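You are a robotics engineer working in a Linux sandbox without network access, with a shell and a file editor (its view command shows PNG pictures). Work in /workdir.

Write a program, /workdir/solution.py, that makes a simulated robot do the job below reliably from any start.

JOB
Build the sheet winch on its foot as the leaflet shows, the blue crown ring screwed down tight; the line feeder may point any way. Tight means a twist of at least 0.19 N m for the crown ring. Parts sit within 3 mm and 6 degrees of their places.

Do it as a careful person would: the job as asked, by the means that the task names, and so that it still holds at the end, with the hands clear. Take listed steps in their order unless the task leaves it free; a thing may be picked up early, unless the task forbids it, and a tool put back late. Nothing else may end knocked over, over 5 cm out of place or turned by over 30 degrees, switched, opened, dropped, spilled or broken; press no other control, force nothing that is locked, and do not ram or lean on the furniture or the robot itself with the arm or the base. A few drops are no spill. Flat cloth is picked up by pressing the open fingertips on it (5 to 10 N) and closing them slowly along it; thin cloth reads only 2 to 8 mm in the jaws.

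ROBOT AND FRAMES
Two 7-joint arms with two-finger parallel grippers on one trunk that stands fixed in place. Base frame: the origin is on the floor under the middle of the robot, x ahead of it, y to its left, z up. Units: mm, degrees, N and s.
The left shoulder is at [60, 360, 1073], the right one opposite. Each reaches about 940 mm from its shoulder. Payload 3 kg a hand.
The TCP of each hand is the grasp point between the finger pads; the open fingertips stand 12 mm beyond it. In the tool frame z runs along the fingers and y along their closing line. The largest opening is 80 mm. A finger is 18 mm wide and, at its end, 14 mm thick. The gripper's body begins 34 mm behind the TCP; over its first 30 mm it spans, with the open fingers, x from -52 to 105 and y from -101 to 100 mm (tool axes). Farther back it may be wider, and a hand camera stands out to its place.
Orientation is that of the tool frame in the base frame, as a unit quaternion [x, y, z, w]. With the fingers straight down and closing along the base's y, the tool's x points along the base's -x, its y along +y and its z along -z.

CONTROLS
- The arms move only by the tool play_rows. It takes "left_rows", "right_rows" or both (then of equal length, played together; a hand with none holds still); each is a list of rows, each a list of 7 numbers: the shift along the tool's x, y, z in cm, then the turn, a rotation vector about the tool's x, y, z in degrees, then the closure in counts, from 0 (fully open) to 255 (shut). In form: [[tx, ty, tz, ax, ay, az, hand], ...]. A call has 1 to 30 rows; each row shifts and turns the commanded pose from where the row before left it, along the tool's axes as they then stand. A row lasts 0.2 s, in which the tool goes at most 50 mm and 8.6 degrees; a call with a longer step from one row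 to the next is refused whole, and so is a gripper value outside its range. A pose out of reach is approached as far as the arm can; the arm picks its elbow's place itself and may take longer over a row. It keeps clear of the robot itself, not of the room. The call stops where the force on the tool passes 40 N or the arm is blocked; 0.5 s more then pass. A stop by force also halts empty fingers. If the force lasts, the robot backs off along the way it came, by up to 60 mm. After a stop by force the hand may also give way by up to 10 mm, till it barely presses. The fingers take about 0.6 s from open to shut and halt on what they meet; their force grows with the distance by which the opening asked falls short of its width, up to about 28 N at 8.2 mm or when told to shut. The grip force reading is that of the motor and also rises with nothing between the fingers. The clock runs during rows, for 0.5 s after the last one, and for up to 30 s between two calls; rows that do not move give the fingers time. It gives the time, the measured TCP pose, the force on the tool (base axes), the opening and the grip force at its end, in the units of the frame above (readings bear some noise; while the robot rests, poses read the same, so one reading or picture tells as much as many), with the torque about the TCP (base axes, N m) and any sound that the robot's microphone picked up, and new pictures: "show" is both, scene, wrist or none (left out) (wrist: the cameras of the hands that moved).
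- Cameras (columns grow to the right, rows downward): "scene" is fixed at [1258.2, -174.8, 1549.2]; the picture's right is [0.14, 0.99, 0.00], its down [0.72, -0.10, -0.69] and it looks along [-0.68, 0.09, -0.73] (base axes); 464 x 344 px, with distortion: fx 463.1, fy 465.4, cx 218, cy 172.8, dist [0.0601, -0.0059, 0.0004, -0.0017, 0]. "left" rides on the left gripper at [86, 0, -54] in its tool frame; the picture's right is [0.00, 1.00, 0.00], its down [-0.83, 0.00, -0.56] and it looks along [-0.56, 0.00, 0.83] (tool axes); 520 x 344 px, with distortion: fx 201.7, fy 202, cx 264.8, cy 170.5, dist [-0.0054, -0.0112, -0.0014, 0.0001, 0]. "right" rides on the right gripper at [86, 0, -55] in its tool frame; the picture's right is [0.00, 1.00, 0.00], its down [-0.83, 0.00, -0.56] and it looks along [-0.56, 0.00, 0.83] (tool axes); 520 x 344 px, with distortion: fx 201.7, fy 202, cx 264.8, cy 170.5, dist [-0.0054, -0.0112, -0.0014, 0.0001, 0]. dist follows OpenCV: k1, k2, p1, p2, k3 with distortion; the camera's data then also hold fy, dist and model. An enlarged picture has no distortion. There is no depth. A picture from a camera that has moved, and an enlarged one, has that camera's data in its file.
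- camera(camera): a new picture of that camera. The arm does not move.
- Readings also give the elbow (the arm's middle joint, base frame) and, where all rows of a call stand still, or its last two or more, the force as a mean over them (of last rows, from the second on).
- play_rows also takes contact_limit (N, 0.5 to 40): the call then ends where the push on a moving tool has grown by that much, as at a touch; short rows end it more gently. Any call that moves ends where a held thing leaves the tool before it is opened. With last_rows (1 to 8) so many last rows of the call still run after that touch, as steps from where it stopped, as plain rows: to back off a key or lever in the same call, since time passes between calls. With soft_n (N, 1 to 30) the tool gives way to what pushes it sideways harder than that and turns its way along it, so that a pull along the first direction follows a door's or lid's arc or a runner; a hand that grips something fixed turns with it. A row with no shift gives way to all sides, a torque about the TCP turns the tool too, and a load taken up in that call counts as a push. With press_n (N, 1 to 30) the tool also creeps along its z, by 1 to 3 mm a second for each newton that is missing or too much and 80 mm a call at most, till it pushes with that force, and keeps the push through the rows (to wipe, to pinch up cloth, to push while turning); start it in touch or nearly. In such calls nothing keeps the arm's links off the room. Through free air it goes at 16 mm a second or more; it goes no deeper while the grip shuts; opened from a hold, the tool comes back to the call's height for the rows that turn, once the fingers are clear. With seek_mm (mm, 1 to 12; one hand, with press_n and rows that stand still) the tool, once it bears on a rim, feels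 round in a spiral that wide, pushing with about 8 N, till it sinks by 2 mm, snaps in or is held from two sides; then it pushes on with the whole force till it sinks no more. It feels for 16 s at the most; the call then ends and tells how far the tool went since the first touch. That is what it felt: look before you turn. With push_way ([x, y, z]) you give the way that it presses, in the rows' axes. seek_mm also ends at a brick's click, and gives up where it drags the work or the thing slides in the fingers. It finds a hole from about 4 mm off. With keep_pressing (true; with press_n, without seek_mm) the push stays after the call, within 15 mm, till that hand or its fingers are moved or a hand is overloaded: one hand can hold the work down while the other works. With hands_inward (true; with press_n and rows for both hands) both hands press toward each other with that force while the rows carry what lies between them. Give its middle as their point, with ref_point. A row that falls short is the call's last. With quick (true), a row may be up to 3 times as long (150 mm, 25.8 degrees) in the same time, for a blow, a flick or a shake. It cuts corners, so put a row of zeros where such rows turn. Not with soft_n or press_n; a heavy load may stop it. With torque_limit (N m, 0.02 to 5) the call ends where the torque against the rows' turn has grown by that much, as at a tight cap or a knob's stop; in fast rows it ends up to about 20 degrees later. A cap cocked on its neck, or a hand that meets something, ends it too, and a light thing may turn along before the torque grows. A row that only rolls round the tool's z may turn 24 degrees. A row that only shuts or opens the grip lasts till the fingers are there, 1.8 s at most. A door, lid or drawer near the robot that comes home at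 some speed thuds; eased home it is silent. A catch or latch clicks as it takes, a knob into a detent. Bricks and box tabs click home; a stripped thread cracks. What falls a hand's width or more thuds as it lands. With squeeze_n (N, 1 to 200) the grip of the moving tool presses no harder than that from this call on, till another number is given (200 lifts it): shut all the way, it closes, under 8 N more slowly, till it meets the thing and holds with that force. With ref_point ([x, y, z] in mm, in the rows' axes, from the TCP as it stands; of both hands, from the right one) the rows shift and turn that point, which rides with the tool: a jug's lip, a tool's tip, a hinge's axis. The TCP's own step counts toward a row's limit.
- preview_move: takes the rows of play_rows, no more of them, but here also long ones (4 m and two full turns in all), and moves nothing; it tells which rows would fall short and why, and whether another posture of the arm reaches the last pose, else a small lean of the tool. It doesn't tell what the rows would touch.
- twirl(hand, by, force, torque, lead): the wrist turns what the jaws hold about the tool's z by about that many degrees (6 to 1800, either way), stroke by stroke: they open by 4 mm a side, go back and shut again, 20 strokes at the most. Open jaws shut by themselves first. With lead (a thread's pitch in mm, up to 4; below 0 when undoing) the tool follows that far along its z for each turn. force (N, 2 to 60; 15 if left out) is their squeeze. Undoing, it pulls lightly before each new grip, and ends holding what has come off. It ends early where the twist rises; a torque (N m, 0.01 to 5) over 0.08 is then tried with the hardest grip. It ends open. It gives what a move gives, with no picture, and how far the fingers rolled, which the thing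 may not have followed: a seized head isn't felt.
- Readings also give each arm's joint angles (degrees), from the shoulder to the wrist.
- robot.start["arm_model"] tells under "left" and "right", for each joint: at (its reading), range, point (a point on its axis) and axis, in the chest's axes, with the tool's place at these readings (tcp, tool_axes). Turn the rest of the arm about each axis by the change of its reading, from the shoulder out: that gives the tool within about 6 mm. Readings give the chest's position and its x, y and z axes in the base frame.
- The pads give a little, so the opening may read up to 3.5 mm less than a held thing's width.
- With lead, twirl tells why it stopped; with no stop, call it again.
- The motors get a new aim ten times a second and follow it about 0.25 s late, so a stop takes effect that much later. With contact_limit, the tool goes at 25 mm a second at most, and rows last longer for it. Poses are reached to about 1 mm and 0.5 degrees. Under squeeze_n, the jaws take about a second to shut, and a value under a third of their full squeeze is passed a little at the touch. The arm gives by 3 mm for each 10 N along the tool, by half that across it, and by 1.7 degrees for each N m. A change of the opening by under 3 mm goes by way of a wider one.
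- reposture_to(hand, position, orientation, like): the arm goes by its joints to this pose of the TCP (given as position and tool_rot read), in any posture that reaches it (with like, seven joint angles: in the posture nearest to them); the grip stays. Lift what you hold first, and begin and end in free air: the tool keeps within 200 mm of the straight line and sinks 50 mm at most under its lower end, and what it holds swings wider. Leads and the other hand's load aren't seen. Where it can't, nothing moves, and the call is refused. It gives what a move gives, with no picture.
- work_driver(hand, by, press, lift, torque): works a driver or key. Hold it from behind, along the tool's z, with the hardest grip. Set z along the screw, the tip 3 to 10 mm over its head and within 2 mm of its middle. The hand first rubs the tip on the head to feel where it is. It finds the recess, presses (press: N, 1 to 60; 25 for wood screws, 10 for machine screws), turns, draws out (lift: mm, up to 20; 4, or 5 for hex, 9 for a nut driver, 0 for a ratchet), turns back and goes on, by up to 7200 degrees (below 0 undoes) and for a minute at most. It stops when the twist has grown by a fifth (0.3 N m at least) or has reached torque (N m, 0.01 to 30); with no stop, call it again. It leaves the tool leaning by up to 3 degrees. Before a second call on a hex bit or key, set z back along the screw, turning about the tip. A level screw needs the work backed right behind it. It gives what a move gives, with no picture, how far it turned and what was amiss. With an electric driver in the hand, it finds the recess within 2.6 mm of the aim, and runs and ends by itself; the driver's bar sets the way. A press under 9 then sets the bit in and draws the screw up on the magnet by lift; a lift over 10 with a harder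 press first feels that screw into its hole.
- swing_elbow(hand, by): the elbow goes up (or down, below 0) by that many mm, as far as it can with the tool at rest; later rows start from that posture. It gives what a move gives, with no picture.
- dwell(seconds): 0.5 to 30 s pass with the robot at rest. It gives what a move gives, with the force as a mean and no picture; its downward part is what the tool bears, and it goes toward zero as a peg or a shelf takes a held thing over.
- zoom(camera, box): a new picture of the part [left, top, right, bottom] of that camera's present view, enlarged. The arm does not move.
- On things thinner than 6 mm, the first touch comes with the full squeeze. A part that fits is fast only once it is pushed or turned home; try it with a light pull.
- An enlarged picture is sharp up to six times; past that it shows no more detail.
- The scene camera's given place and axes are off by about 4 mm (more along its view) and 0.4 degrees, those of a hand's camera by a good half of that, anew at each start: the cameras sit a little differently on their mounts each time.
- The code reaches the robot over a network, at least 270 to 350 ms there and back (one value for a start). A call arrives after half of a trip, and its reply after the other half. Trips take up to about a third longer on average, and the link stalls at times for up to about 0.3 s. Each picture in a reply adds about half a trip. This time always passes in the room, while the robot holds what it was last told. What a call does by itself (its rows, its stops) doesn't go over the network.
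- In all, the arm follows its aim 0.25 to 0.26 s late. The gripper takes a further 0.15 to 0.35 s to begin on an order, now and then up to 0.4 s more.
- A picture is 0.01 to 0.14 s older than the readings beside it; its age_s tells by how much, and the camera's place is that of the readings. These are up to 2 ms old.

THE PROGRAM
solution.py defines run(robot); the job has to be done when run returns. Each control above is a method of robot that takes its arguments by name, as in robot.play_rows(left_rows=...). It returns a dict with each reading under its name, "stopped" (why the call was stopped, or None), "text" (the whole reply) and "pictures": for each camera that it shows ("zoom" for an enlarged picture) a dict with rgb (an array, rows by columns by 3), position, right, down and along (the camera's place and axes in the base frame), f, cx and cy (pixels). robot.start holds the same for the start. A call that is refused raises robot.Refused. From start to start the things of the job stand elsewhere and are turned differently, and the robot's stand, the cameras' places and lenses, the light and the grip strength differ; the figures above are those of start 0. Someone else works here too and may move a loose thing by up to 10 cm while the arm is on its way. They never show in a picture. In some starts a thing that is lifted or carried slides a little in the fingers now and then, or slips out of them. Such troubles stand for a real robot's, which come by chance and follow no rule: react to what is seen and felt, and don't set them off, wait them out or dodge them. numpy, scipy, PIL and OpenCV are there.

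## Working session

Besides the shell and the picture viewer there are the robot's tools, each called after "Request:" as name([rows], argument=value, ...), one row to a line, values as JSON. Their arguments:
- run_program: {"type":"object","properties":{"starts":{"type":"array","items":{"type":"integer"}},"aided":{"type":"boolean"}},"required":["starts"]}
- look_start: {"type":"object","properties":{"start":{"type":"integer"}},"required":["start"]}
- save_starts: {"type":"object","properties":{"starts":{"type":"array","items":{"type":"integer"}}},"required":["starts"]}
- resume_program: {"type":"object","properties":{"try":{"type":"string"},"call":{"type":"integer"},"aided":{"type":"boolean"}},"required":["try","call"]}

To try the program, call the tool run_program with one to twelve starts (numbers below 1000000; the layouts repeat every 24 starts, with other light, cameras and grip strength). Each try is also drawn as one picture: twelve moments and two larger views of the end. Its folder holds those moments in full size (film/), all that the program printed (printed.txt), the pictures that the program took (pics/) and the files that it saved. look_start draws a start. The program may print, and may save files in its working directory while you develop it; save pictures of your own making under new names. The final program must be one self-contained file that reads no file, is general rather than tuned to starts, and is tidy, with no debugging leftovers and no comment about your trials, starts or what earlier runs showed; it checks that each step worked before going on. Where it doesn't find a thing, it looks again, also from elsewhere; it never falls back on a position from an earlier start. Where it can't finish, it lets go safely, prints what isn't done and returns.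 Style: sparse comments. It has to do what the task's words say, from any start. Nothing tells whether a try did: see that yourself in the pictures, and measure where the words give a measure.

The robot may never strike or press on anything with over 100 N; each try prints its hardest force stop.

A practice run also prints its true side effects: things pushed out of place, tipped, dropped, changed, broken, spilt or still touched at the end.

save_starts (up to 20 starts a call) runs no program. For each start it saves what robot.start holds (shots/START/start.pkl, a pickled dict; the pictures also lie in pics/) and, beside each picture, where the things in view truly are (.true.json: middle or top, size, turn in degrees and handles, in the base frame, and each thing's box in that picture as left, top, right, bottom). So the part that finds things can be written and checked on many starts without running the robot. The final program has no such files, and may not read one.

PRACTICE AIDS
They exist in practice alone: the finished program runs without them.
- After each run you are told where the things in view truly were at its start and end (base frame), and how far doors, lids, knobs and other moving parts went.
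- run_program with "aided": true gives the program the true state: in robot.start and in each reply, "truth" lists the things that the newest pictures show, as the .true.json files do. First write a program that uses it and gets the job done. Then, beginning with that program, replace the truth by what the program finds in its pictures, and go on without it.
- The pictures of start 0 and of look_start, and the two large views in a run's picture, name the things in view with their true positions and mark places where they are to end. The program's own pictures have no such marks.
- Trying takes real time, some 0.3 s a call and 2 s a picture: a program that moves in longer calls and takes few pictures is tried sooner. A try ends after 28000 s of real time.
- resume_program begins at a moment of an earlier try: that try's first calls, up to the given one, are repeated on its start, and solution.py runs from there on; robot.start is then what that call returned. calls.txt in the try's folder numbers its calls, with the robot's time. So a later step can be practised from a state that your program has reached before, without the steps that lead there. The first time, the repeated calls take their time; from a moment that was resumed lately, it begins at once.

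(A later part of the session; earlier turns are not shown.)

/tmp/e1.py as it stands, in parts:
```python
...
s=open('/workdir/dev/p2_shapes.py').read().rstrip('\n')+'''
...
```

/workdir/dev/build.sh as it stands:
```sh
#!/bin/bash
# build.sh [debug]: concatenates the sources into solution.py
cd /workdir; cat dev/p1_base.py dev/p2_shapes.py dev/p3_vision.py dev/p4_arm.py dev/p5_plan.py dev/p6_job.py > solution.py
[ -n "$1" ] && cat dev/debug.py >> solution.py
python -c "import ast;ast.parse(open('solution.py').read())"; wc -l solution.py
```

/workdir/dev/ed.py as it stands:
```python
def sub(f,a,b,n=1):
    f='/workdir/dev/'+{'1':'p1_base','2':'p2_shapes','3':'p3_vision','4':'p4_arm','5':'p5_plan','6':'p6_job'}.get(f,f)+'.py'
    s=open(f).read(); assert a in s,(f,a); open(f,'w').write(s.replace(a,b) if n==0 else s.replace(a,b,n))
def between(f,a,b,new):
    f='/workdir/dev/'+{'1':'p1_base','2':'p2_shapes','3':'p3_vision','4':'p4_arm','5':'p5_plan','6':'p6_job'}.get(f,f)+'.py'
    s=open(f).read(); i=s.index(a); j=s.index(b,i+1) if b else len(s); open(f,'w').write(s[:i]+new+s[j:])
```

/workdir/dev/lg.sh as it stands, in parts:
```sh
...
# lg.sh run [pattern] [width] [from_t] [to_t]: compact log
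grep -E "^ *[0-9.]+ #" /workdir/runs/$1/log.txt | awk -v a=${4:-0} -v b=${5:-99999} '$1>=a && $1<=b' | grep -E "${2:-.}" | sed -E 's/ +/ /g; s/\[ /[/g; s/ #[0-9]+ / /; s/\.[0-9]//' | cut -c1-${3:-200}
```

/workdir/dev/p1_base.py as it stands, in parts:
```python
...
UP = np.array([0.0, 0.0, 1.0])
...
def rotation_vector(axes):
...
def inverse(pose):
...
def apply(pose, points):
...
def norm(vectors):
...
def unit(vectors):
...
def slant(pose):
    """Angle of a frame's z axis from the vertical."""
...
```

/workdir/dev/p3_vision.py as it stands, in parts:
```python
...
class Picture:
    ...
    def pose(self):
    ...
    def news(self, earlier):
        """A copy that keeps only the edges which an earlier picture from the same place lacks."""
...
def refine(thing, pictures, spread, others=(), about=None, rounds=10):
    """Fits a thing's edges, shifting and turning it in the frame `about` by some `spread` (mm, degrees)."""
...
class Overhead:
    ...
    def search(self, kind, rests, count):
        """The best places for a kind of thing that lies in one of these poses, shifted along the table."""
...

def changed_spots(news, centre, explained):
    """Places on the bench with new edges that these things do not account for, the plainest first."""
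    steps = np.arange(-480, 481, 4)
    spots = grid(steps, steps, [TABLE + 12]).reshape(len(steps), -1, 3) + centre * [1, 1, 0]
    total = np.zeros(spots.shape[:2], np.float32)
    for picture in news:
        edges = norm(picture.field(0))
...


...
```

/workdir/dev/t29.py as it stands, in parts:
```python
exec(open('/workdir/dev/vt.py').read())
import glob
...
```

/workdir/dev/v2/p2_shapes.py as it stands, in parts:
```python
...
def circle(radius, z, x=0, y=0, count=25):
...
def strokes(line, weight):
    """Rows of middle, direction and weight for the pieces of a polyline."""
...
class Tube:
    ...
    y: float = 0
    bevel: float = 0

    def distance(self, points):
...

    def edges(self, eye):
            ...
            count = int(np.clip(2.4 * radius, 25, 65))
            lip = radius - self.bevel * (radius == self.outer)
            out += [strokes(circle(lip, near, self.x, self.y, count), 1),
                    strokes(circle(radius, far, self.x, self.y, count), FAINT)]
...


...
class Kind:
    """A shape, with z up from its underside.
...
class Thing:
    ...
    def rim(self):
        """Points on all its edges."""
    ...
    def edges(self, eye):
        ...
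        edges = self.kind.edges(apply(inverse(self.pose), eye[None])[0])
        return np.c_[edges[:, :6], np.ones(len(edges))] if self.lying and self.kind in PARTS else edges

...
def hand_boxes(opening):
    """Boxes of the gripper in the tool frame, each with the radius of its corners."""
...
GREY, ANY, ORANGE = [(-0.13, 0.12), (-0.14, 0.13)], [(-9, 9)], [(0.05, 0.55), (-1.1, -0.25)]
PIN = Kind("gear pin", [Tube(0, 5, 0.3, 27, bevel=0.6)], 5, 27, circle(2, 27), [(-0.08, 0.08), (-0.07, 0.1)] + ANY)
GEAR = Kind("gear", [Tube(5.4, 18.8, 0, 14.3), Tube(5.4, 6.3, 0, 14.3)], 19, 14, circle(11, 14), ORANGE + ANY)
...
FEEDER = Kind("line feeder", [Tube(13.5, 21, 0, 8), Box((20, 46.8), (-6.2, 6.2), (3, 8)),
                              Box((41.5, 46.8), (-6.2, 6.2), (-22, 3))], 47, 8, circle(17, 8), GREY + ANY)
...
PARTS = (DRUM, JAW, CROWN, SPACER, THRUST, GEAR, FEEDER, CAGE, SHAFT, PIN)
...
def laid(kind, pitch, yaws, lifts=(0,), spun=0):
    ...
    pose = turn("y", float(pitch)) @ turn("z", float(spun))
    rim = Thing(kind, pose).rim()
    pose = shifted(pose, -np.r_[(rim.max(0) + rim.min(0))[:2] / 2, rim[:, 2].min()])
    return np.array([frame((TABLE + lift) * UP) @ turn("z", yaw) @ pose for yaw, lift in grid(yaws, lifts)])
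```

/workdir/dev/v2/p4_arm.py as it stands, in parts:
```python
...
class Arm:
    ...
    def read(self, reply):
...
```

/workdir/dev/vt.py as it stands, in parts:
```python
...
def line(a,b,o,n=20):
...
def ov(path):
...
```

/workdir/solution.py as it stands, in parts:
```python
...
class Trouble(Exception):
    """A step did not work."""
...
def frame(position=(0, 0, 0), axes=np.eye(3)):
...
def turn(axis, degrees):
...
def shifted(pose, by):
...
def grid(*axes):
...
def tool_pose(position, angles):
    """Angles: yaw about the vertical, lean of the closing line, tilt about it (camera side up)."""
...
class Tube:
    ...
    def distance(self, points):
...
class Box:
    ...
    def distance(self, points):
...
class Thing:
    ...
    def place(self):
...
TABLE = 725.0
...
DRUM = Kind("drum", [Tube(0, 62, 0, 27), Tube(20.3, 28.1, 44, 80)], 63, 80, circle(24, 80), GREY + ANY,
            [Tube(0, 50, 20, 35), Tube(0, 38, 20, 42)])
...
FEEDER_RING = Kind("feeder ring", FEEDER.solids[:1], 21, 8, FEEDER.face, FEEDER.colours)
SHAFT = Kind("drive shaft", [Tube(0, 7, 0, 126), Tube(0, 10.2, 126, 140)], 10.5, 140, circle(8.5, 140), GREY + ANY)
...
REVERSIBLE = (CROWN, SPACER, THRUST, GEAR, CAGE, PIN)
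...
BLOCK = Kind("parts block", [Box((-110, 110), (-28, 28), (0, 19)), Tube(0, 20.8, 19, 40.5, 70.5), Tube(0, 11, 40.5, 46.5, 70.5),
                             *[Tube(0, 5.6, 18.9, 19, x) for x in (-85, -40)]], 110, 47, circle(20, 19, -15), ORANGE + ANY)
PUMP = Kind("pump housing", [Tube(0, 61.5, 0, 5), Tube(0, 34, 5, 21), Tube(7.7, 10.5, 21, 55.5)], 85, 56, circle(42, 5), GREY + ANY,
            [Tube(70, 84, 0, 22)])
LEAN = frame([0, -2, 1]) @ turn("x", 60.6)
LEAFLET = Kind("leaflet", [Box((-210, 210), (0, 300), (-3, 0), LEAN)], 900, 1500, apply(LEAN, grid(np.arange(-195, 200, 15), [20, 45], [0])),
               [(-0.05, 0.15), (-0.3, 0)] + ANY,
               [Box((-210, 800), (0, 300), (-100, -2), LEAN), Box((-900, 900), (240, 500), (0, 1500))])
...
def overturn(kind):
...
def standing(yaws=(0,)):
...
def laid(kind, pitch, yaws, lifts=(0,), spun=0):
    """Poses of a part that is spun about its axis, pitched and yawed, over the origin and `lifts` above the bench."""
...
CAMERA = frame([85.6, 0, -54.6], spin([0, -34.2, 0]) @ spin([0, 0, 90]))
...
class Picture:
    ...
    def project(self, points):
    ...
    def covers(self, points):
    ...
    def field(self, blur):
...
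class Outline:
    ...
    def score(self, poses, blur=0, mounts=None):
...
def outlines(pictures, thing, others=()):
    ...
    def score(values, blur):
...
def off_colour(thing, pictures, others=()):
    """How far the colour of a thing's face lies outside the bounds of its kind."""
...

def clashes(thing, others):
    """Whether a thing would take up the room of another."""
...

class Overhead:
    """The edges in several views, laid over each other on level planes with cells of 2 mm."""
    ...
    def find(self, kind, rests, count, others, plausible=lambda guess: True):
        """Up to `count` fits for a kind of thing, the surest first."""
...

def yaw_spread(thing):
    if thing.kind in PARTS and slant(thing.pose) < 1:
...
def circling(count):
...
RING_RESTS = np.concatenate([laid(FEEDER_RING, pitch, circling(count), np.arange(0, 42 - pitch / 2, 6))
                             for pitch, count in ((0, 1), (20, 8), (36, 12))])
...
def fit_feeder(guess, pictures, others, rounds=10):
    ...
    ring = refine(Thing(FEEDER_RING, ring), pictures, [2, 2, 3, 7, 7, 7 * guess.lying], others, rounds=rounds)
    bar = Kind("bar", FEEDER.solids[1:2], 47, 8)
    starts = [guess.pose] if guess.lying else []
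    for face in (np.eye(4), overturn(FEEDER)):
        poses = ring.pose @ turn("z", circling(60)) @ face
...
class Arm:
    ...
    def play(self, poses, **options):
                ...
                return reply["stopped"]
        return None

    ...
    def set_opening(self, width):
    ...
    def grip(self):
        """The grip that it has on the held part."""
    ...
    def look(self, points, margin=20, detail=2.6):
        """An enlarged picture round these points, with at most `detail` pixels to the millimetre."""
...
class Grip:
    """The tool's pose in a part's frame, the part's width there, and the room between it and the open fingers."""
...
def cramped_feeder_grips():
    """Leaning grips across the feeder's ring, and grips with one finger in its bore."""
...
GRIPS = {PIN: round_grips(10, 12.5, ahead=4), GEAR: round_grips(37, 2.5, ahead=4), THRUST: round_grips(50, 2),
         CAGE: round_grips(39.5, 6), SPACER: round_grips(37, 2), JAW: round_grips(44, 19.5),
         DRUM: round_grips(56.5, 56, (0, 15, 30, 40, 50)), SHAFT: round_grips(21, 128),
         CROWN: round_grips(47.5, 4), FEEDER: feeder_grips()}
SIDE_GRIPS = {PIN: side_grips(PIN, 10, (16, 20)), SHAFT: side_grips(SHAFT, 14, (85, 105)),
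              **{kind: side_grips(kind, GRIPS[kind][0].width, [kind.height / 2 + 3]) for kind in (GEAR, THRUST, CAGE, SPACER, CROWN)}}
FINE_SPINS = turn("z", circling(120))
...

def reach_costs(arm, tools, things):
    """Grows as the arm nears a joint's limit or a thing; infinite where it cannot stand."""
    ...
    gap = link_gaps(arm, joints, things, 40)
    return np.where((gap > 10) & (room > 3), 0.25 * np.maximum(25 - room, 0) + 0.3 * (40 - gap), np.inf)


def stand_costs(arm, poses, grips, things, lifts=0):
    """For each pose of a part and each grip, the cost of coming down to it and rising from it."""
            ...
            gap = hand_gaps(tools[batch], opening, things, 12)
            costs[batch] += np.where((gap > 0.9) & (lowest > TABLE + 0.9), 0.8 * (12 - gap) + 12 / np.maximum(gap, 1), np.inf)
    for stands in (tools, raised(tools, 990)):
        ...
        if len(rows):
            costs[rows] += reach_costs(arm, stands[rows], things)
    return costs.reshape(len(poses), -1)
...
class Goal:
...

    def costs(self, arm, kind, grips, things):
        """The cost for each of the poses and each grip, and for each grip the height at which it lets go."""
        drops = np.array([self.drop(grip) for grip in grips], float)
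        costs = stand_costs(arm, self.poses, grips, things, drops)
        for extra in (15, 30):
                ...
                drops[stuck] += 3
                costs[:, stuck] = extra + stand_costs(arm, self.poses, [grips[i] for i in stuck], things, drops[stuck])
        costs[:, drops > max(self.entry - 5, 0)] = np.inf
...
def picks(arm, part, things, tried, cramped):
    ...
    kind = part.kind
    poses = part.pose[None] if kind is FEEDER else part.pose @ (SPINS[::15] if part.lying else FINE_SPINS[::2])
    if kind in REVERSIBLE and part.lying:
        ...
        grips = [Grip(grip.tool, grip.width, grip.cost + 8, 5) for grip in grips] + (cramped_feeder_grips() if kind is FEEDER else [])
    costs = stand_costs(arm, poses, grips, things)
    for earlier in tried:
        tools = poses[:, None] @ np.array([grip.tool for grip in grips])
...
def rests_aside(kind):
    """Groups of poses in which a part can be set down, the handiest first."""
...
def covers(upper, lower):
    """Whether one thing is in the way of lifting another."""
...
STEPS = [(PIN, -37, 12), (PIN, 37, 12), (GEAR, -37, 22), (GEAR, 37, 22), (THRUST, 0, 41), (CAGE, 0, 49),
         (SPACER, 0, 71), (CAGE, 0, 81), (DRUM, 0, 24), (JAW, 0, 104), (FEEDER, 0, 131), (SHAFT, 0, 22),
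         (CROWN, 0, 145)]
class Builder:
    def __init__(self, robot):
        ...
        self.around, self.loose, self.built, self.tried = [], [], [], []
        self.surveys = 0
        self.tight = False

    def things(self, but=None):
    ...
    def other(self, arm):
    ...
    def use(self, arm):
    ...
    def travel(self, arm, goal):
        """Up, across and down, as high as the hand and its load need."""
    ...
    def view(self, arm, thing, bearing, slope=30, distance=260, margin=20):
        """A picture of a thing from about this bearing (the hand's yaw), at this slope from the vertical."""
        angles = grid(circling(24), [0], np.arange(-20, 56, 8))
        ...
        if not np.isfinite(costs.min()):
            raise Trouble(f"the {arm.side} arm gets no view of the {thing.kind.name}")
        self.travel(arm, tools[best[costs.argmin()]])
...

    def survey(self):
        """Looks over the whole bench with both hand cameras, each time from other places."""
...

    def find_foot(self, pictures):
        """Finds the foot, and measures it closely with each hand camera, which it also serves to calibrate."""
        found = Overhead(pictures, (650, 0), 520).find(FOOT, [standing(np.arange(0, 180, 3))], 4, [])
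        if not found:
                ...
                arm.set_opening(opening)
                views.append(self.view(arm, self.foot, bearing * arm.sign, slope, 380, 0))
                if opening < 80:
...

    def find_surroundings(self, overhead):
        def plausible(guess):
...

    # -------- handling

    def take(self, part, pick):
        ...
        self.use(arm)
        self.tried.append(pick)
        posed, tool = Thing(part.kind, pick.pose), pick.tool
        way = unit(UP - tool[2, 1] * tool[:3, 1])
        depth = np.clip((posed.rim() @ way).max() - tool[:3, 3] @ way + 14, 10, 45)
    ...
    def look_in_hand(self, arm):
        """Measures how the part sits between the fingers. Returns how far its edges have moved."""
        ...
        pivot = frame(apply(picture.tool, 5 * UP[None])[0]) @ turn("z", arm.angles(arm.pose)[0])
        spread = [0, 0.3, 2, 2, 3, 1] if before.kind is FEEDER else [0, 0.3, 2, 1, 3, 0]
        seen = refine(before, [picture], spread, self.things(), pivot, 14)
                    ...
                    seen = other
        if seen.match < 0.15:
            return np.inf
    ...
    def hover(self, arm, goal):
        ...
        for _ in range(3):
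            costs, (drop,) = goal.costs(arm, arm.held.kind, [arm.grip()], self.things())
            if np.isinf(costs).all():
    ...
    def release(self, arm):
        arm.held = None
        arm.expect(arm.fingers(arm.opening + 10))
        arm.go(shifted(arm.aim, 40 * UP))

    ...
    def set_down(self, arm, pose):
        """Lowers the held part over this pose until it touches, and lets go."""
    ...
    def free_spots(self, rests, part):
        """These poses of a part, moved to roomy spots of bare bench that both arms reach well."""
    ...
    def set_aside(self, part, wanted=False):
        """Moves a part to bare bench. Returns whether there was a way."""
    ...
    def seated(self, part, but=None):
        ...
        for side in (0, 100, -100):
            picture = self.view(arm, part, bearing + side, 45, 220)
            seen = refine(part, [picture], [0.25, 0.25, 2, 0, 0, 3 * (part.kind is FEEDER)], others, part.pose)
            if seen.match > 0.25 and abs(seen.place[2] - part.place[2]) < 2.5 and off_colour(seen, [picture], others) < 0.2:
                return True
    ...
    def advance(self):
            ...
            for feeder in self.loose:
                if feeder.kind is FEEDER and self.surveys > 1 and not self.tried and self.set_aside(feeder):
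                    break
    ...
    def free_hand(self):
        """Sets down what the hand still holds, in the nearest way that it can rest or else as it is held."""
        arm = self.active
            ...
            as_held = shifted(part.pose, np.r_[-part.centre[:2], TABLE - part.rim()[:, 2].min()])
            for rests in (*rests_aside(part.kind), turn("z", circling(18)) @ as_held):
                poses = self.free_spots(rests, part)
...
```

View /workdir/tmp/m.png

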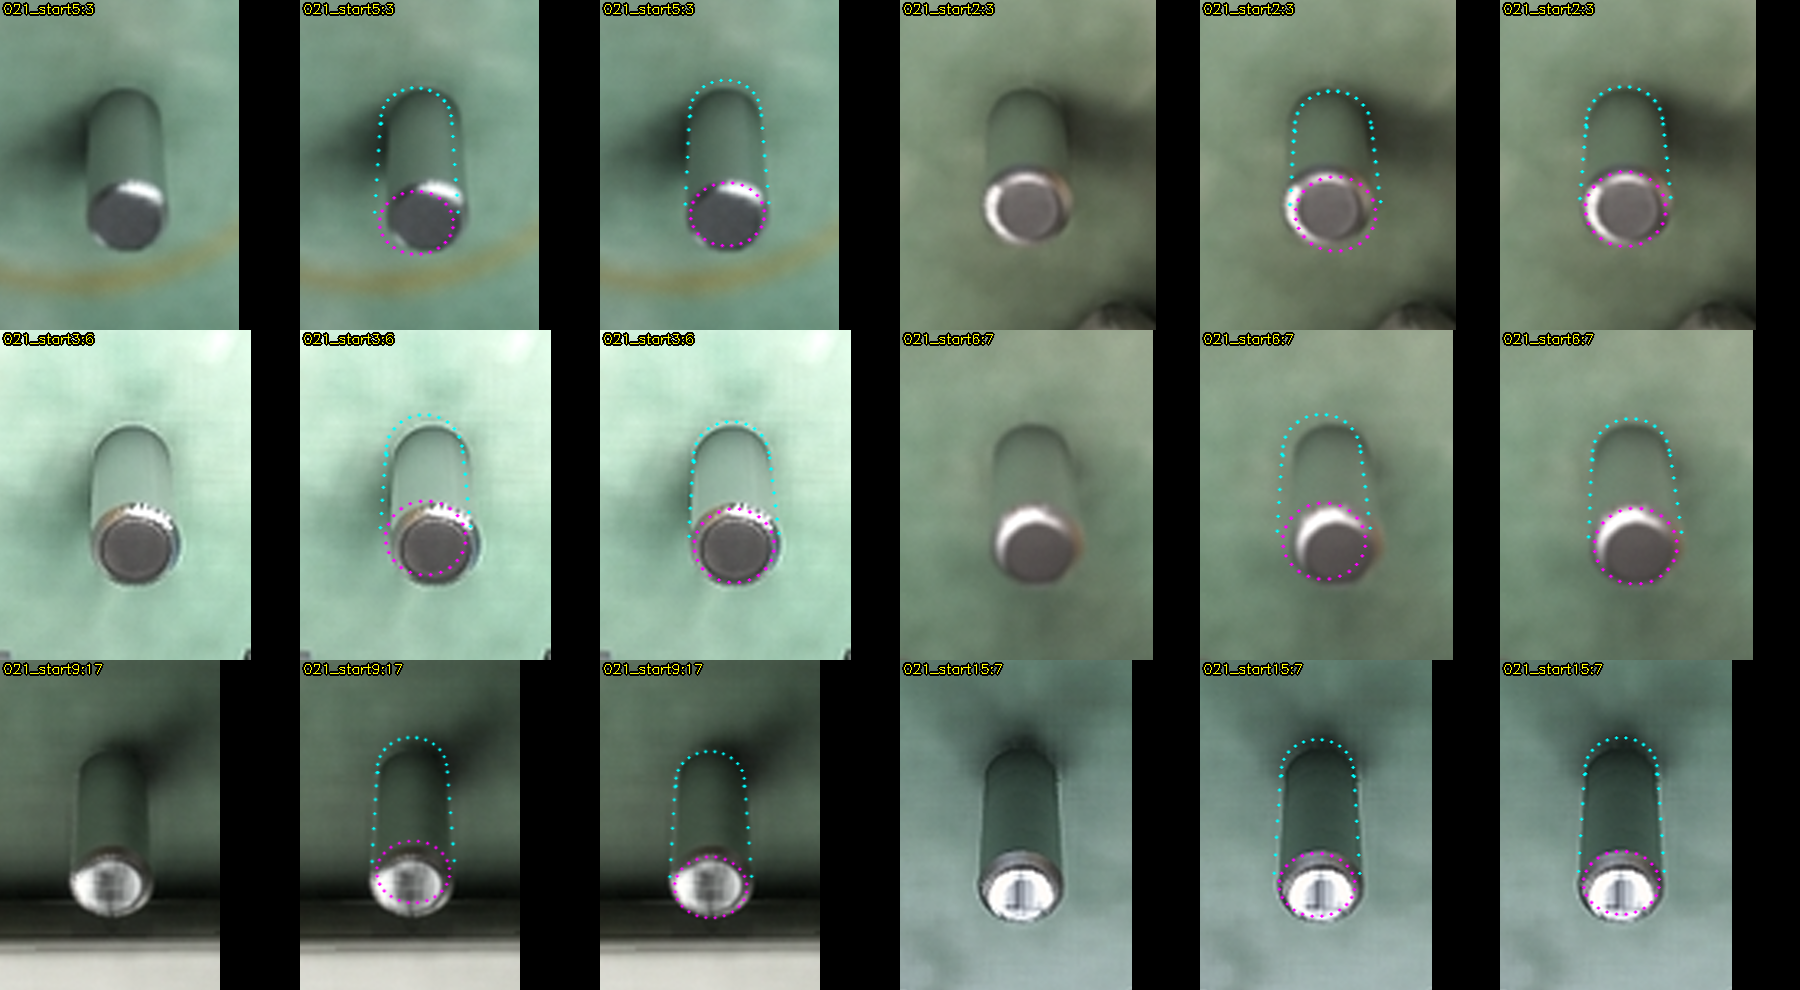

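```bash
cd /workdir; cat > dev/t30.py <<'E'
exec(open('/workdir/dev/vt.py').read())
import glob
D=[]
for r in sorted(glob.glob('/workdir/runs/0[12]*_start*')):
    if not os.path.exists(r+'/log.txt'): continue
    for l in open(r+'/log.txt'):
        m=re.search(r'ov(\d+) gear pin',l)
        if m and os.path.exists(r+'/ov%s.pkl'%m.group(1)):
            try: d=ov(r+'/ov%s.pkl'%m.group(1))
            except Exception as e: continue
            if len(d['P'])==1 and list(d['spread'])[:3]==[2,2,0] and abs(d['start'][2,3]-725)<1 and slant(d['start'])<1:
                tr=[np.array(x['centre']) for x in d['truth'] if 'pin' in x['name'] and norm(np.array(x['centre'][:2])-d['start'][:2,3])<6]
                if tr: d['t']=tr[0]; D.append(d)
print(len(D))
class Full(Kind):
    def edges(s,eye): e=Kind.edges(s,eye); e[:,6]=np.maximum(e[:,6],s.w); return e
def mk(sol,w): k=Full('p',sol,5,27); k.w=w; return k
V={'old':mk([Tube(0,5,.3,27,bevel=.6)],.3),'old w1':mk([Tube(0,5,.3,27,bevel=.6)],1),
 'a .3':mk([Tube(0,5,1,26.2)],.3),'a 1':mk([Tube(0,5,1,26.2)],1),'a2 1':mk([Tube(0,5,1.5,26.2)],1),'a3 1':mk([Tube(0,4.9,1.2,26)],1),
 'b .3':mk([Tube(0,5,1,26),Tube(0,4,26.9,27)],.3),'b 1':mk([Tube(0,5,1,26),Tube(0,4,26.9,27)],1),'c 1':mk([Tube(0,5,1.2,26.6,bevel=.3)],1)}
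for n,k in V.items():
    E=[]
    for d in D:
        f=refine(Thing(k,d['start']),d['P'],[2,2,0,0,0,0],d['things']); w=unit((d['P'][0].pose[:3,3]-f.place)[:2]); e=(f.place-d['t'])[:2]
        E.append([e@w,e@[w[1],-w[0]],f.match])
    E=np.array(E); print(n,E.mean(0),E.std(0),np.abs(E).max(0),E[:,2].min().round(2))
E
sed -i '1a import os,re' dev/t30.py; python dev/t30.py
```

```text
34
old [-0.33  0.09  0.5 ] [0.85 0.78 0.04] [2.35 1.53 0.59] 0.41
old w1 [-0.41  0.01  0.48] [0.78 0.63 0.05] [2.33 1.03 0.6 ] 0.39
a .3 [-0.36  0.09  0.6 ] [0.55 0.62 0.06] [1.99 1.12 0.7 ] 0.48
a 1 [-0.39  0.05  0.55] [0.54 0.63 0.06] [1.95 1.14 0.65] 0.43
a2 1 [-0.34  0.05  0.55] [0.56 0.63 0.05] [1.96 1.13 0.65] 0.43
a3 1 [-0.41  0.07  0.55] [0.57 0.64 0.06] [2.07 1.18 0.66] 0.45
b .3 [-0.68  0.05  0.53] [0.57 0.66 0.06] [2.22 1.09 0.62] 0.41
b 1 [-0.76 -0.01  0.5 ] [0.61 0.69 0.06] [2.33 1.23 0.62] 0.4
c 1 [-0.16  0.06  0.53] [0.58 0.61 0.07] [1.75 1.14 0.66] 0.41
```

```bash
cd /workdir; cat > /tmp/e.py <<'E'
exec(open('/workdir/dev/ed.py').read())
sub('2','[Tube(0, 5, 0.3, 27, bevel=0.6)]','[Tube(0, 5, 1.1, 26.3)]')
sub('2','    bevel: float = 0\n','')
sub('2','''            lip = radius - self.bevel * (radius == self.outer)
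            out += [strokes(circle(lip, near''','''            out += [strokes(circle(radius, near''')
sub('2','''    rim = Thing(kind, pose).rim()
    pose = shifted''','''    rim = np.vstack([Thing(kind, pose).rim(), apply(pose, np.outer([0, kind.height], UP))])
    pose = shifted''')
E
python /tmp/e.py; cat > dev/t31.py <<'E'
exec(open('/workdir/dev/vt.py').read())
import glob,os,re
for r in sorted(glob.glob('/workdir/runs/02[1]*_start*')+glob.glob('/workdir/runs/019*')):
    L=open(r+'/log.txt').read().split('\n'); out=[]
    for i,l in enumerate(L):
        m=re.search(r'ov(\d+) ',l)
        if m and 'look_in_hand' in L[i-1] and '> ' in L[i-1]:
            d=ov(r+'/ov%s.pkl'%m.group(1)); k=d['thing'].kind; p=d['P'][0]; p.hand=Thing(Kind("hand", [box for box, _ in hand_boxes(p.arm.opening)[5:]], 101, 12), p.tool)
            b=Thing(k,d['start']); piv=d['about']
            n=refine(b,[p],[.4,.3,.4,.5,.7,1*(k is FEEDER)],d['things'],piv,10)
            w=refine(b,[p],[.4,.3,2,1,3,1*(k is FEEDER)],d['things'],piv,14)
            def rel(t):
                x=inverse(piv)@t.pose@inverse(b.pose)@piv; return '%.1f %.1f %.0f m%.0f'%(x[0,3],x[2,3],rotation_vector(x[:3,:3])[1],100*t.match)
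            if k is PIN or w.match-n.match>.03 or n.match<.4: out.append('%s %s n[%s] w[%s]'%(m.group(1),k.name.split()[-1],rel(n),rel(w)))
    print(r[-10:],' | '.join(out))
E
python dev/t31.py
```

```text
019_start2 002 pin n[1.1 -0.8 -0 m50] w[1.2 -0.9 -0 m50] | 005 pin n[-0.3 -0.7 -1 m24] w[0.4 -1.5 -0 m25] | 008 gear n[-0.1 -0.2 1 m36] w[-0.2 -0.2 3 m36] | 011 gear n[0.0 0.4 -1 m35] w[-0.0 0.5 -1 m36]
019_start3 002 pin n[0.7 -0.2 -1 m58] w[0.7 -0.3 -1 m58]
019_start4 002 pin n[-0.1 -0.6 0 m46] w[0.1 -0.9 0 m46] | 005 pin n[0.8 -0.8 -1 m46] w[1.0 -1.0 -1 m46] | 008 gear n[0.1 -0.5 -0 m33] w[0.3 -1.1 1 m34] | 011 gear n[0.2 -0.4 -1 m38] w[0.5 -0.8 -1 m38]
21_start15 008 pin n[1.1 0.4 -1 m43] w[1.1 0.4 -1 m43] | 011 pin n[0.7 -0.2 1 m47] w[0.8 -0.4 1 m47] | 014 gear n[0.0 0.1 -0 m38] w[-0.0 0.2 -0 m38] | 017 gear n[-0.2 -0.1 0 m35] w[-0.1 -0.2 1 m35]
021_start2 004 pin n[0.4 -0.8 0 m49] w[1.1 -1.8 1 m50] | 007 pin n[0.1 -0.4 -1 m37] w[0.1 -0.4 -1 m37] | 010 gear n[-0.4 0.1 0 m25] w[-0.4 0.1 0 m25] | 022 gear n[-0.4 0.3 -2 m26] w[-0.0 0.3 -5 m28]
021_start3 007 pin n[0.2 -0.3 -0 m46] w[0.4 -0.6 -0 m46] | 010 pin n[0.2 -0.8 0 m43] w[1.0 -2.5 1 m44] | 013 gear n[0.1 0.0 -1 m25] w[0.3 -0.1 -4 m26] | 025 gear n[-0.6 0.1 -1 m26] w[-0.5 -0.0 -2 m26] | 055 cage n[0.9 -0.0 1 m35] w[0.9 0.0 1 m35]
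021_start5 004 pin n[1.2 -1.2 -2 m18] w[1.1 4.0 9 m32] | 005 pin n[0.0 0.6 2 m25] w[0.4 -0.6 5 m30] | 015 pin n[0.6 -0.4 -2 m26] w[0.9 3.0 9 m33] | 016 pin n[-0.4 -0.3 2 m17] w[1.2 -4.3 -7 m38] | 026 pin n[0.8 0.5 -1 m21] w[0.6 3.9 8 m28] | 027 pin n[-0.2 0.3 2 m27] w[-0.0 -0.3 4 m28] | 046 pin n[0.5 0.6 2 m21] w[0.9 4.6 4 m30] | 047 pin n[-0.3 -0.6 1 m20] w[-0.8 -3.2 9 m26] | 057 pin n[0.7 -0.2 -1 m25] w[0.1 3.0 6 m37] | 058 pin n[-0.6 0.4 -1 m31] w[0.4 0.8 -7 m34] | 074 pin n[-0.1 0.4 -0 m53] w[-0.2 0.5 -1 m53]
021_start6 008 pin n[0.5 -0.6 1 m59] w[0.8 -1.1 1 m59]
021_start9 004 feeder n[0.8 -1.2 2 m15] w[-0.4 -2.6 -1 m28] | 015 pin n[-0.2 -0.5 1 m49] w[-0.0 -0.6 0 m49] | 018 pin n[-0.2 -0.3 -1 m24] w[1.2 -3.1 -2 m28] | 019 pin n[1.2 1.0 2 m24] w[0.3 0.3 8 m32] | 029 pin n[0.2 -0.6 0 m54] w[0.4 -0.7 0 m54] | 032 gear n[-0.3 0.7 -0 m31] w[-0.5 0.9 -0 m31] | 035 gear n[-0.0 0.3 -1 m28] w[-0.1 0.4 -1 m28]
```

```bash
cd /workdir; cat > /tmp/e.py <<'E'
exec(open('/workdir/dev/ed.py').read())
sub('2','''        return np.c_[edges[:, :6], np.ones(len(edges))] if self.lying and self.kind in PARTS else edges''',
'''        if self.kind is PIN or self.lying and self.kind in PARTS:
            edges[:, 6] = 1
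        return edges''')
E
python /tmp/e.py; sed -i 's/\[.4,.3,.4,.5,.7,1/[.6,.3,.5,.5,.7,1/; s/if k is PIN or w.match-n.match>.03 or n.match<.4/if k is PIN/' dev/t31.py; python dev/t31.py
```

```text
019_start2 002 pin n[1.2 -0.9 -0 m57] w[1.0 -0.8 -1 m57] | 005 pin n[-0.1 -1.0 -1 m35] w[0.7 -2.0 -0 m36]
019_start3 002 pin n[0.6 -0.2 -1 m61] w[0.4 0.1 -1 m61]
019_start4 002 pin n[-0.3 -0.4 -0 m47] w[-0.1 -0.6 0 m47] | 005 pin n[1.2 -1.0 -1 m56] w[1.1 -1.0 -2 m56]
21_start15 008 pin n[1.2 0.3 -1 m56] w[0.6 1.0 -1 m56] | 011 pin n[0.9 -0.3 0 m49] w[0.8 -0.4 1 m49]
021_start2 004 pin n[0.4 -0.8 -0 m51] w[0.7 -1.3 0 m52] | 007 pin n[0.3 -0.6 -1 m52] w[0.3 -0.6 -1 m52]
021_start3 007 pin n[0.2 -0.4 -0 m50] w[0.3 -0.6 -0 m50] | 010 pin n[0.4 -1.1 0 m48] w[1.0 -2.5 1 m49]
021_start5 004 pin n[1.7 -0.2 -1 m37] w[1.1 3.9 9 m40] | 005 pin n[0.2 -1.4 -1 m39] w[0.5 -0.8 6 m42] | 015 pin n[1.2 -1.1 -2 m45] w[1.1 2.5 9 m41] | 016 pin n[-0.1 -0.7 1 m33] w[1.2 -4.1 -8 m50] | 026 pin n[1.4 -0.3 -0 m38] w[0.7 3.3 8 m36] | 027 pin n[0.2 -1.5 -1 m36] w[0.5 -1.0 5 m37] | 046 pin n[0.6 0.2 2 m37] w[0.8 0.1 3 m38] | 047 pin n[-0.5 -0.6 1 m25] w[-0.2 -5.9 0 m49] | 057 pin n[1.2 -1.0 -1 m41] w[0.5 2.5 6 m45] | 058 pin n[-0.5 0.2 0 m38] w[-0.3 0.0 0 m38] | 074 pin n[-0.3 0.6 -0 m56] w[-0.4 0.7 -1 m56]
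021_start6 008 pin n[0.5 -0.5 0 m60] w[0.6 -0.8 1 m60]
021_start9 015 pin n[-0.1 -0.5 0 m55] w[-0.1 -0.6 1 m56] | 018 pin n[-0.2 -0.4 -1 m44] w[0.7 -1.6 -0 m45] | 019 pin n[-0.1 -1.5 -2 m36] w[-0.0 -2.6 -7 m50] | 029 pin n[0.1 -0.4 -0 m59] w[0.1 -0.4 -0 m59]
```

```bash
cd /workdir; cat > /tmp/e.py <<'E'
exec(open('/workdir/dev/ed.py').read())
between('3','def clashes','class Overhead','''def sunk(thing, others):
    """Whether a thing would take up the room of another."""
    rim = thing.rim()
    rim = np.vstack([rim, (rim + rim.mean(0)) / 2])
    return any(np.mean(other.distance(rim, 1) < -1.5) > 0.1 for other in others)


def clashes(thing, others):
    return any(norm((thing.place - other.place)[:2]) < 11 for other in others) or sunk(thing, others)


''')
between('3','def changed_spots','def yaw_spread','''def newness(spots, news, explained):
    """For each spot, how many new edges lie round it that these things do not account for."""
    total = np.zeros(len(spots))
    for picture in news:
        edges = norm(picture.field(0))
        for thing in (picture.hand, *explained):
            for solid in thing.kind.solids:
                hull = cv2.convexHull(picture.project(apply(thing.pose, solid.edges(9000 * UP)[:, :3])).astype(np.int32))
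                cv2.fillConvexPoly(edges, hull, 0)
                cv2.polylines(edges, [hull], True, 0, 10)
        shown = picture.covers(spots)
        columns, rows = picture.project(spots[shown]).astype(int).T
        total[shown] += cv2.GaussianBlur(edges, (0, 0), 8)[rows, columns]
    return total


def hunt(kind, spot, views, news, others):
    """The best fit for a part that may lie any way near a spot, or None."""
    shape = FEEDER_RING if kind is FEEDER else kind
    size = np.hypot(shape.radius, shape.height / 2)
    step, reach, angle = np.clip(size / 9, 2.5, 6), 16 + 0.8 * size, np.clip(400 / size, 6, 15)
    lifts = max(spot[2] - TABLE - 30, 0) + np.arange(0, 36, 7)
    offsets = grid(np.arange(-reach, reach, step), np.arange(-reach, reach, step), lifts) + spot * [1, 1, 0]
    pitches = {SHAFT: (62, 71, 80, 88.5), DRUM: range(0, 121, 12)}.get(kind, range(0, 91, 15))
    guesses = []
    for pitch in pitches:
        for rest in laid(shape, pitch, circling(1 + int(360 / angle * np.sin(np.radians(pitch))))):
            lines, poses = outlines(views + news, Thing(shape, shifted(rest, offsets.mean(0)))), shifted(rest, offsets)
            scores = sum((line.score(poses, 0.6 * step) for line in lines), np.zeros(len(poses)))
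            guesses.append(Thing(shape, poses[scores.argmax()], scores.max() / sum([line.weight for line in lines], 1)))
    guesses.sort(key=lambda guess: -guess.match)
    fits = [(fit_feeder if kind is FEEDER else fit_round)(guess, views, others) for guess in guesses[:6]]
    fits = [Thing(kind, fit.pose, fit.match + refine(fit, news, [0.5, 0.5, 0, 0, 0, 0], others, rounds=4).match) for fit in fits
            if fit.match > 0.2 and not sunk(fit, others) and off_colour(fit, views, others) < 0.15]
    return max(fits, key=lambda fit: fit.match, default=None)


''')
sub('3','''    bar = Kind("bar", FEEDER.solids[1:2], 47, 8)
    starts = [guess.pose] if guess.lying else []
''','''    bar = Kind("bar", FEEDER.solids[1:2], 47, 8)
    starts = [guess.pose] * (guess.kind is FEEDER)
''')
sub('2','''LEAN = frame''','''SPOT = Kind("changed spot", [Tube(0, 20, -6, 6)], 20, 6, circle(8, 0))
LEAN = frame''')

# planning slack
sub('5','''def reach_costs(arm, tools, things):''','''def reach_costs(arm, tools, things, slack=0):''')
sub('5','(gap > 10) & (room > 3)','(gap > 10 - slack) & (room > 3 - slack)')
sub('5','''def stand_costs(arm, poses, grips, things, lifts=0):''','''def stand_costs(arm, poses, grips, things, lifts=0, slack=0):''')
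sub('5','''np.where((gap > 0.9) & (lowest > TABLE + 0.9), 0.8''','''np.where(np.minimum(gap, lowest - TABLE) > 0.9 - slack, 0.8''')
sub('5','reach_costs(arm, stands[rows], things)','reach_costs(arm, stands[rows], things, slack)')
sub('5','def costs(self, arm, kind, grips, things):','def costs(self, arm, kind, grips, things, slack=0):')
sub('5','stand_costs(arm, self.poses, grips, things, drops)','stand_costs(arm, self.poses, grips, things, drops, slack)')
sub('5','things, drops[stuck])','things, drops[stuck], slack)')
between('5','    poses = part.pose[None] if kind is FEEDER','    costs = stand_costs(arm, poses, grips, things)\n    for earlier','''    tipped = kind in SIDE_GRIPS and 25 < slant(part.pose) < 155
    poses = part.pose[None] if kind is FEEDER else part.pose @ FINE_SPINS[::6 if tipped else 2]
    if kind in REVERSIBLE and tipped:
        poses = np.concatenate([poses, poses @ overturn(kind)])
    grips = GRIPS[kind] + SIDE_GRIPS.get(kind, []) * int(tipped)
    if cramped:
        grips = [Grip(grip.tool, grip.width, grip.cost + 8, 5) for grip in grips] + (cramped_feeder_grips() if kind is FEEDER else [])
''')

sub('6','''        self.surveys = 0
''','''        self.first_pictures, self.first_things = {}, []
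        self.handled = None
''')
between('6','    def survey(self):','    def find_foot','''    def missing(self):
        """The kinds of which too few parts are known."""
        known = [thing.kind for thing in self.loose + self.built]
        return [kind for kind in PARTS if known.count(kind) < [step[0] for step in STEPS].count(kind)]

    def look_over(self, shift):
        pictures = {}
        for arm in (self.active, self.other(self.active)):
            self.use(arm)
            arm.set_opening(80)
            for x, yaw, tilt in ((450, 0, 22), (780, 180 * arm.sign, 32)):
                tool = tool_pose(np.zeros(3), [yaw, 0, tilt])
                eye = [x + shift[0], -arm.sign * (140 + shift[1]), 1170]
                self.travel(arm, shifted(tool, eye - (tool @ CAMERA)[:3, 3]))
                for left, top in product((65, 255), (0, 112)):
                    pictures[arm, x, left, top] = arm.picture([left, top, left + 200, top + 132])
        return pictures

    def survey(self):
        """Looks over the whole bench with both hand cameras, and from other places while a part is missing."""
        self.loose = [part for part in self.loose if part is not self.handled]
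        for shift in ((0, 0), (25, 70), (-25, -70)):
            taken = self.look_over(shift)
            pictures = list(taken.values())
            if not all(arm.foot for arm in self.arms):
                self.find_foot(pictures)
            overhead = Overhead(pictures, self.foot.place, 540)
            self.around, self.loose = ([thing for thing in group if self.in_place(thing, pictures)]
                                       for group in (self.around, self.loose))
            self.find_surroundings(overhead)
            if SHAFT in self.missing():
                self.find_shaft(pictures)
            if self.first_pictures and not any(shift):
                self.find_moved([picture.news(self.first_pictures[key]) for key, picture in taken.items()])
            for kind in self.missing():
                self.find_upright(overhead, kind)
            if not self.first_pictures:
                self.first_pictures, self.first_things = taken, self.things()
                rims = np.vstack([thing.rim() for thing in self.things()])
                self.bench = cv2.convexHull(rims[rims[:, 2] < TABLE + 5, :2].astype(np.float32))
            if not self.missing():
                break

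    def in_place(self, thing, pictures):
        others = self.things(thing)
        seen = refine(thing, pictures, [0.7, 0.7, 0, 0, 0, 0], others, rounds=5)
        return seen.match > 0.28 and off_colour(seen, pictures, others) < 0.15

''')
between('6','    def find_surroundings','    # -------- handling','''    def fixture(self, kind):
        return next((thing for thing in self.around if thing.kind is kind), None)

    def find_surroundings(self, overhead):
        def facing(guess):
            return -400 < apply(inverse(guess.pose), self.foot.place[None])[0, 1] < -100

        yaw = rotation_vector(self.foot.pose[:3, :3])[2]
        for kind, yaws, plausible in ((LEAFLET, yaw + grid([0, 180], np.arange(-12, 13, 1.5)).sum(1), facing),
                                      (BLOCK, circling(120), bool),
                                      (PUMP, [0], lambda guess: norm(guess.place - self.foot.place) > 300)):
            if not self.fixture(kind):
                found = overhead.find(kind, standing(yaws), 4, self.things(), plausible)
                self.around += found[:1] or [thing for thing in self.first_things if thing.kind is kind]
        if not (self.fixture(LEAFLET) and self.fixture(BLOCK)):
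            raise Trouble("the leaflet or the parts block is not in sight")

    def find_shaft(self, pictures):
        """Looks for the shaft in its hole in the parts block."""
        guess = Thing(SHAFT, self.fixture(BLOCK).pose @ frame([10, 0, 4]))
        seen = refine(guess, pictures, [1, 1, 0, 0, 0, 0], self.things(), rounds=6)
        if seen.match < 0.36:
            views = self.views(guess)
            seen = refine(guess, views, [1.5, 1.5, 0, 0, 0, 0], self.things())
        self.loose += [seen] * (seen.match > 0.3)

    def find_upright(self, overhead, kind):
        """Adds the parts of a kind that lie as they were laid out. All that is not plain to see gets a close look."""
        if kind is not SHAFT:
            for guess in overhead.find(kind, RING_RESTS if kind is FEEDER else standing(), 5, self.things()):
                if kind in self.missing() and not clashes(guess, self.loose * (kind is not FEEDER)):
                    plain = guess.match > 0.36 and kind is not FEEDER and not self.first_pictures
                    self.loose += filter(None, [guess if plain else self.study(guess, 0.33)])

    def find_moved(self, news):
        """Looks for missing parts, however they lie, where the bench has changed since it was first seen."""
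        steps = np.arange(-450, 451, 6)
        spots = grid(steps, steps, [12, 42, 70, 98, 126, 154]) + self.foot.place
        low = spots[:, 2] < TABLE + 20
        near = np.min([thing.distance(spots, 20) for thing in self.things() if thing.kind is not LEAFLET], axis=0) < 20
        spots = spots[low | near]
        spots = spots[[cv2.pointPolygonTest(self.bench, tuple(spot[:2]), True) > -130 for spot in spots]]
        for _ in range(6):
            if not self.missing():
                return
            merits = newness(spots, news, [thing for thing in self.things() if thing not in self.first_things])
            spot = spots[np.argmax(merits * np.where(spots[:, 2] < TABLE + 20, 1, 0.7))]
            if merits.max() < 0.04:
                return
            spots = spots[norm(spots - spot) > 35]
            views = self.views(Thing(SPOT, frame(spot)), 15 + max(np.hypot(kind.radius, kind.height / 2) for kind in self.missing()))
            fits = filter(None, (hunt(kind, spot, views, news, self.things()) for kind in self.missing()))
            self.loose += [fit for fit in sorted(fits, key=lambda fit: fit.match)[-1:] if fit.match > 0.5]

    def views(self, thing, margin=30):
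        """Close views from three sides."""
        arm = min(self.arms, key=lambda arm: norm(arm.shoulder - thing.place) - 100 * (arm is self.active))
        self.use(arm)
        arm.set_opening(80)
        return list(filter(None, (self.view(arm, thing, bearing * arm.sign, 28, 260, margin) for bearing in (20, 110, 200))))

    def study(self, guess, least=0.25):
        """A part's whole pose from close by, or None if it is not there."""
        views, others = self.views(guess), self.things()
        seen = (fit_feeder if guess.kind is FEEDER else fit_round)(guess, views, others)
        return seen if seen.match > least and off_colour(seen, views, others) < 0.15 else None

''')
sub('6','''        """A picture of a thing from about this bearing (the hand's yaw), at this slope from the vertical."""''',
'''        """A picture of a thing from about this bearing (the hand's yaw) and slope from the vertical, or None."""''')
sub('6','''            raise Trouble(f"the {arm.side} arm gets no view of the {thing.kind.name}")''','            return None')
sub('6','''views.append(self.view(arm, self.foot, bearing * arm.sign, slope, 380, 0))''','''views += filter(None, [self.view(arm, self.foot, bearing * arm.sign, slope, 380, 0)])''')
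sub('6','[standing(np.arange(0, 180, 3))]','standing(np.arange(0, 180, 3))')
sub('6','''            picture = self.view(arm, part, bearing + side, 45, 220)
            seen = refine(part, [picture], [0.25, 0.25, 2, 0, 0, 3 * (part.kind is FEEDER)], others, part.pose)
            if seen.match > 0.25 and abs(seen.place[2] - part.place[2]) < 2.5 and off_colour(seen, [picture], others) < 0.2:''',
'''            views = list(filter(None, [self.view(arm, part, bearing + side, 45, 220)]))
            seen = refine(part, views, [0.25, 0.25, 2, 0, 0, 3 * (part.kind is FEEDER)], others, part.pose)
            if seen.match > 0.25 and abs(seen.place[2] - part.place[2]) < 2.5 and off_colour(seen, views, others) < 0.2:''')
sub('6','''        self.tried.append(pick)
''','''        self.tried.append(pick)
        self.handled = part
''')
between('6','        spread = [0, 0.3, 2, 2, 3, 1]','        if seen.match < 0.15:','''        yaw = float(before.kind is FEEDER or before.lying)
        seen = refine(before, [picture], [0.6, 0.3, 0.5, 0.5, 0.7, yaw], self.things(), pivot)
        pitches = np.arange(-40.0, 41, 10) if seen.match < 0.3 else [0.0]
        slid = max((refine(Thing(before.kind, pivot @ turn("y", pitch) @ inverse(pivot) @ before.pose), [picture],
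                           [0.6, 0.3, 3, 1 + yaw, 3.5, yaw], self.things(), pivot, 14) for pitch in pitches),
                   key=lambda fit: fit.match)
        if slid.match > seen.match + (0.07 if len(pitches) == 1 else 0.12):
            seen = slid
''')
sub('6','goal.costs(arm, arm.held.kind, [arm.grip()], self.things())','goal.costs(arm, arm.held.kind, [arm.grip()], self.things(), slack=1.5)')
sub('6','''                if feeder.kind is FEEDER and self.surveys > 1 and not self.tried and self.set_aside(feeder):''','''                if feeder.kind is FEEDER and not self.tried and self.set_aside(feeder):''')
between('6','            for rests in (*rests_aside(part.kind), turn','        arm.held = None\n\n    def recover','''            pose = self.tried[-1].pose
            for rests in (*rests_aside(part.kind), turn("z", circling(18)) @ as_held):
                poses = self.free_spots(rests, part)
                costs = stand_costs(arm, poses, [arm.grip()], self.things()) if len(poses) else np.array(np.inf)
                if np.isfinite(costs.min()):
                    pose = poses[costs.argmin()]
                    break
            self.travel(arm, shifted(pose @ arm.grip().tool, 30 * UP))
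            self.look_in_hand(arm)
            self.set_down(arm, pose)
''')
sub('6','''"""Sets down what the hand still holds, in the nearest way that it can rest or else as it is held."""''','''"""Sets down what the hand still holds, on bare bench or else where it came from."""''')
E
python /tmp/e.py; bash dev/build.sh; python -m pyflakes solution.py 2>/dev/null | head; cat dev/t20.py
```

```text
1555 solution.py
# offline survey: t20.py [again] starts
__name__='x'; exec(open('/workdir/dev/t17.py').read())
again=sys.argv[1]=='again'
for s in map(int,sys.argv[1+again:]):
    L,arms=loaded(s); P=pics(L,'survey',arms); t0=time.time(); T=truths(L); r=R(); r.start=L['start']; B=Dry(r); B.foot=arms['right'].foot; B.surveys=1+again
    st=[]
    def study(g):
        c={FEEDER:[13,0,-7.5]}.get(g.kind,[0,0,0]); d=min([norm(apply(g.pose,np.array([c]))[0,:2]-t['centre'][:2]) for t in T if NAMES.get(t['name']) is g.kind]+[999])
        st.append('%s %.2f t%.0f %s'%(g.kind.name.split()[-1][:4],g.match,slant(g.pose),'ok' if d<12 else 'FALSE')); return Thing(g.kind,g.pose,.5) if d<12 else None
    B.study=study; O=Overhead(P,B.foot.place,540)
    try:
        B.find_surroundings(O)
        for k in PARTS: B.find_parts(O,k)
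    except Trouble as e: print(e)
    out=[]
    for x in B.around+B.loose:
        c={LEAFLET:[0,96,0],FEEDER:[13,0,-7.5]}.get(x.kind,[0,0,0]); d=min([norm(apply(x.pose,np.array([c]))[0,:2]-t['centre'][:2]) for t in T if NAMES.get(t['name'],LEAFLET) is x.kind]+[999])
        out.append('%s%.0f%s'%(x.kind.name.split()[-1][:3],100*x.match,'' if d<4 else '!%d'%d))
    print(s,len(B.loose),' '.join(out),'| studied',st,'%.0fs'%(time.time()-t0),flush=True)
```

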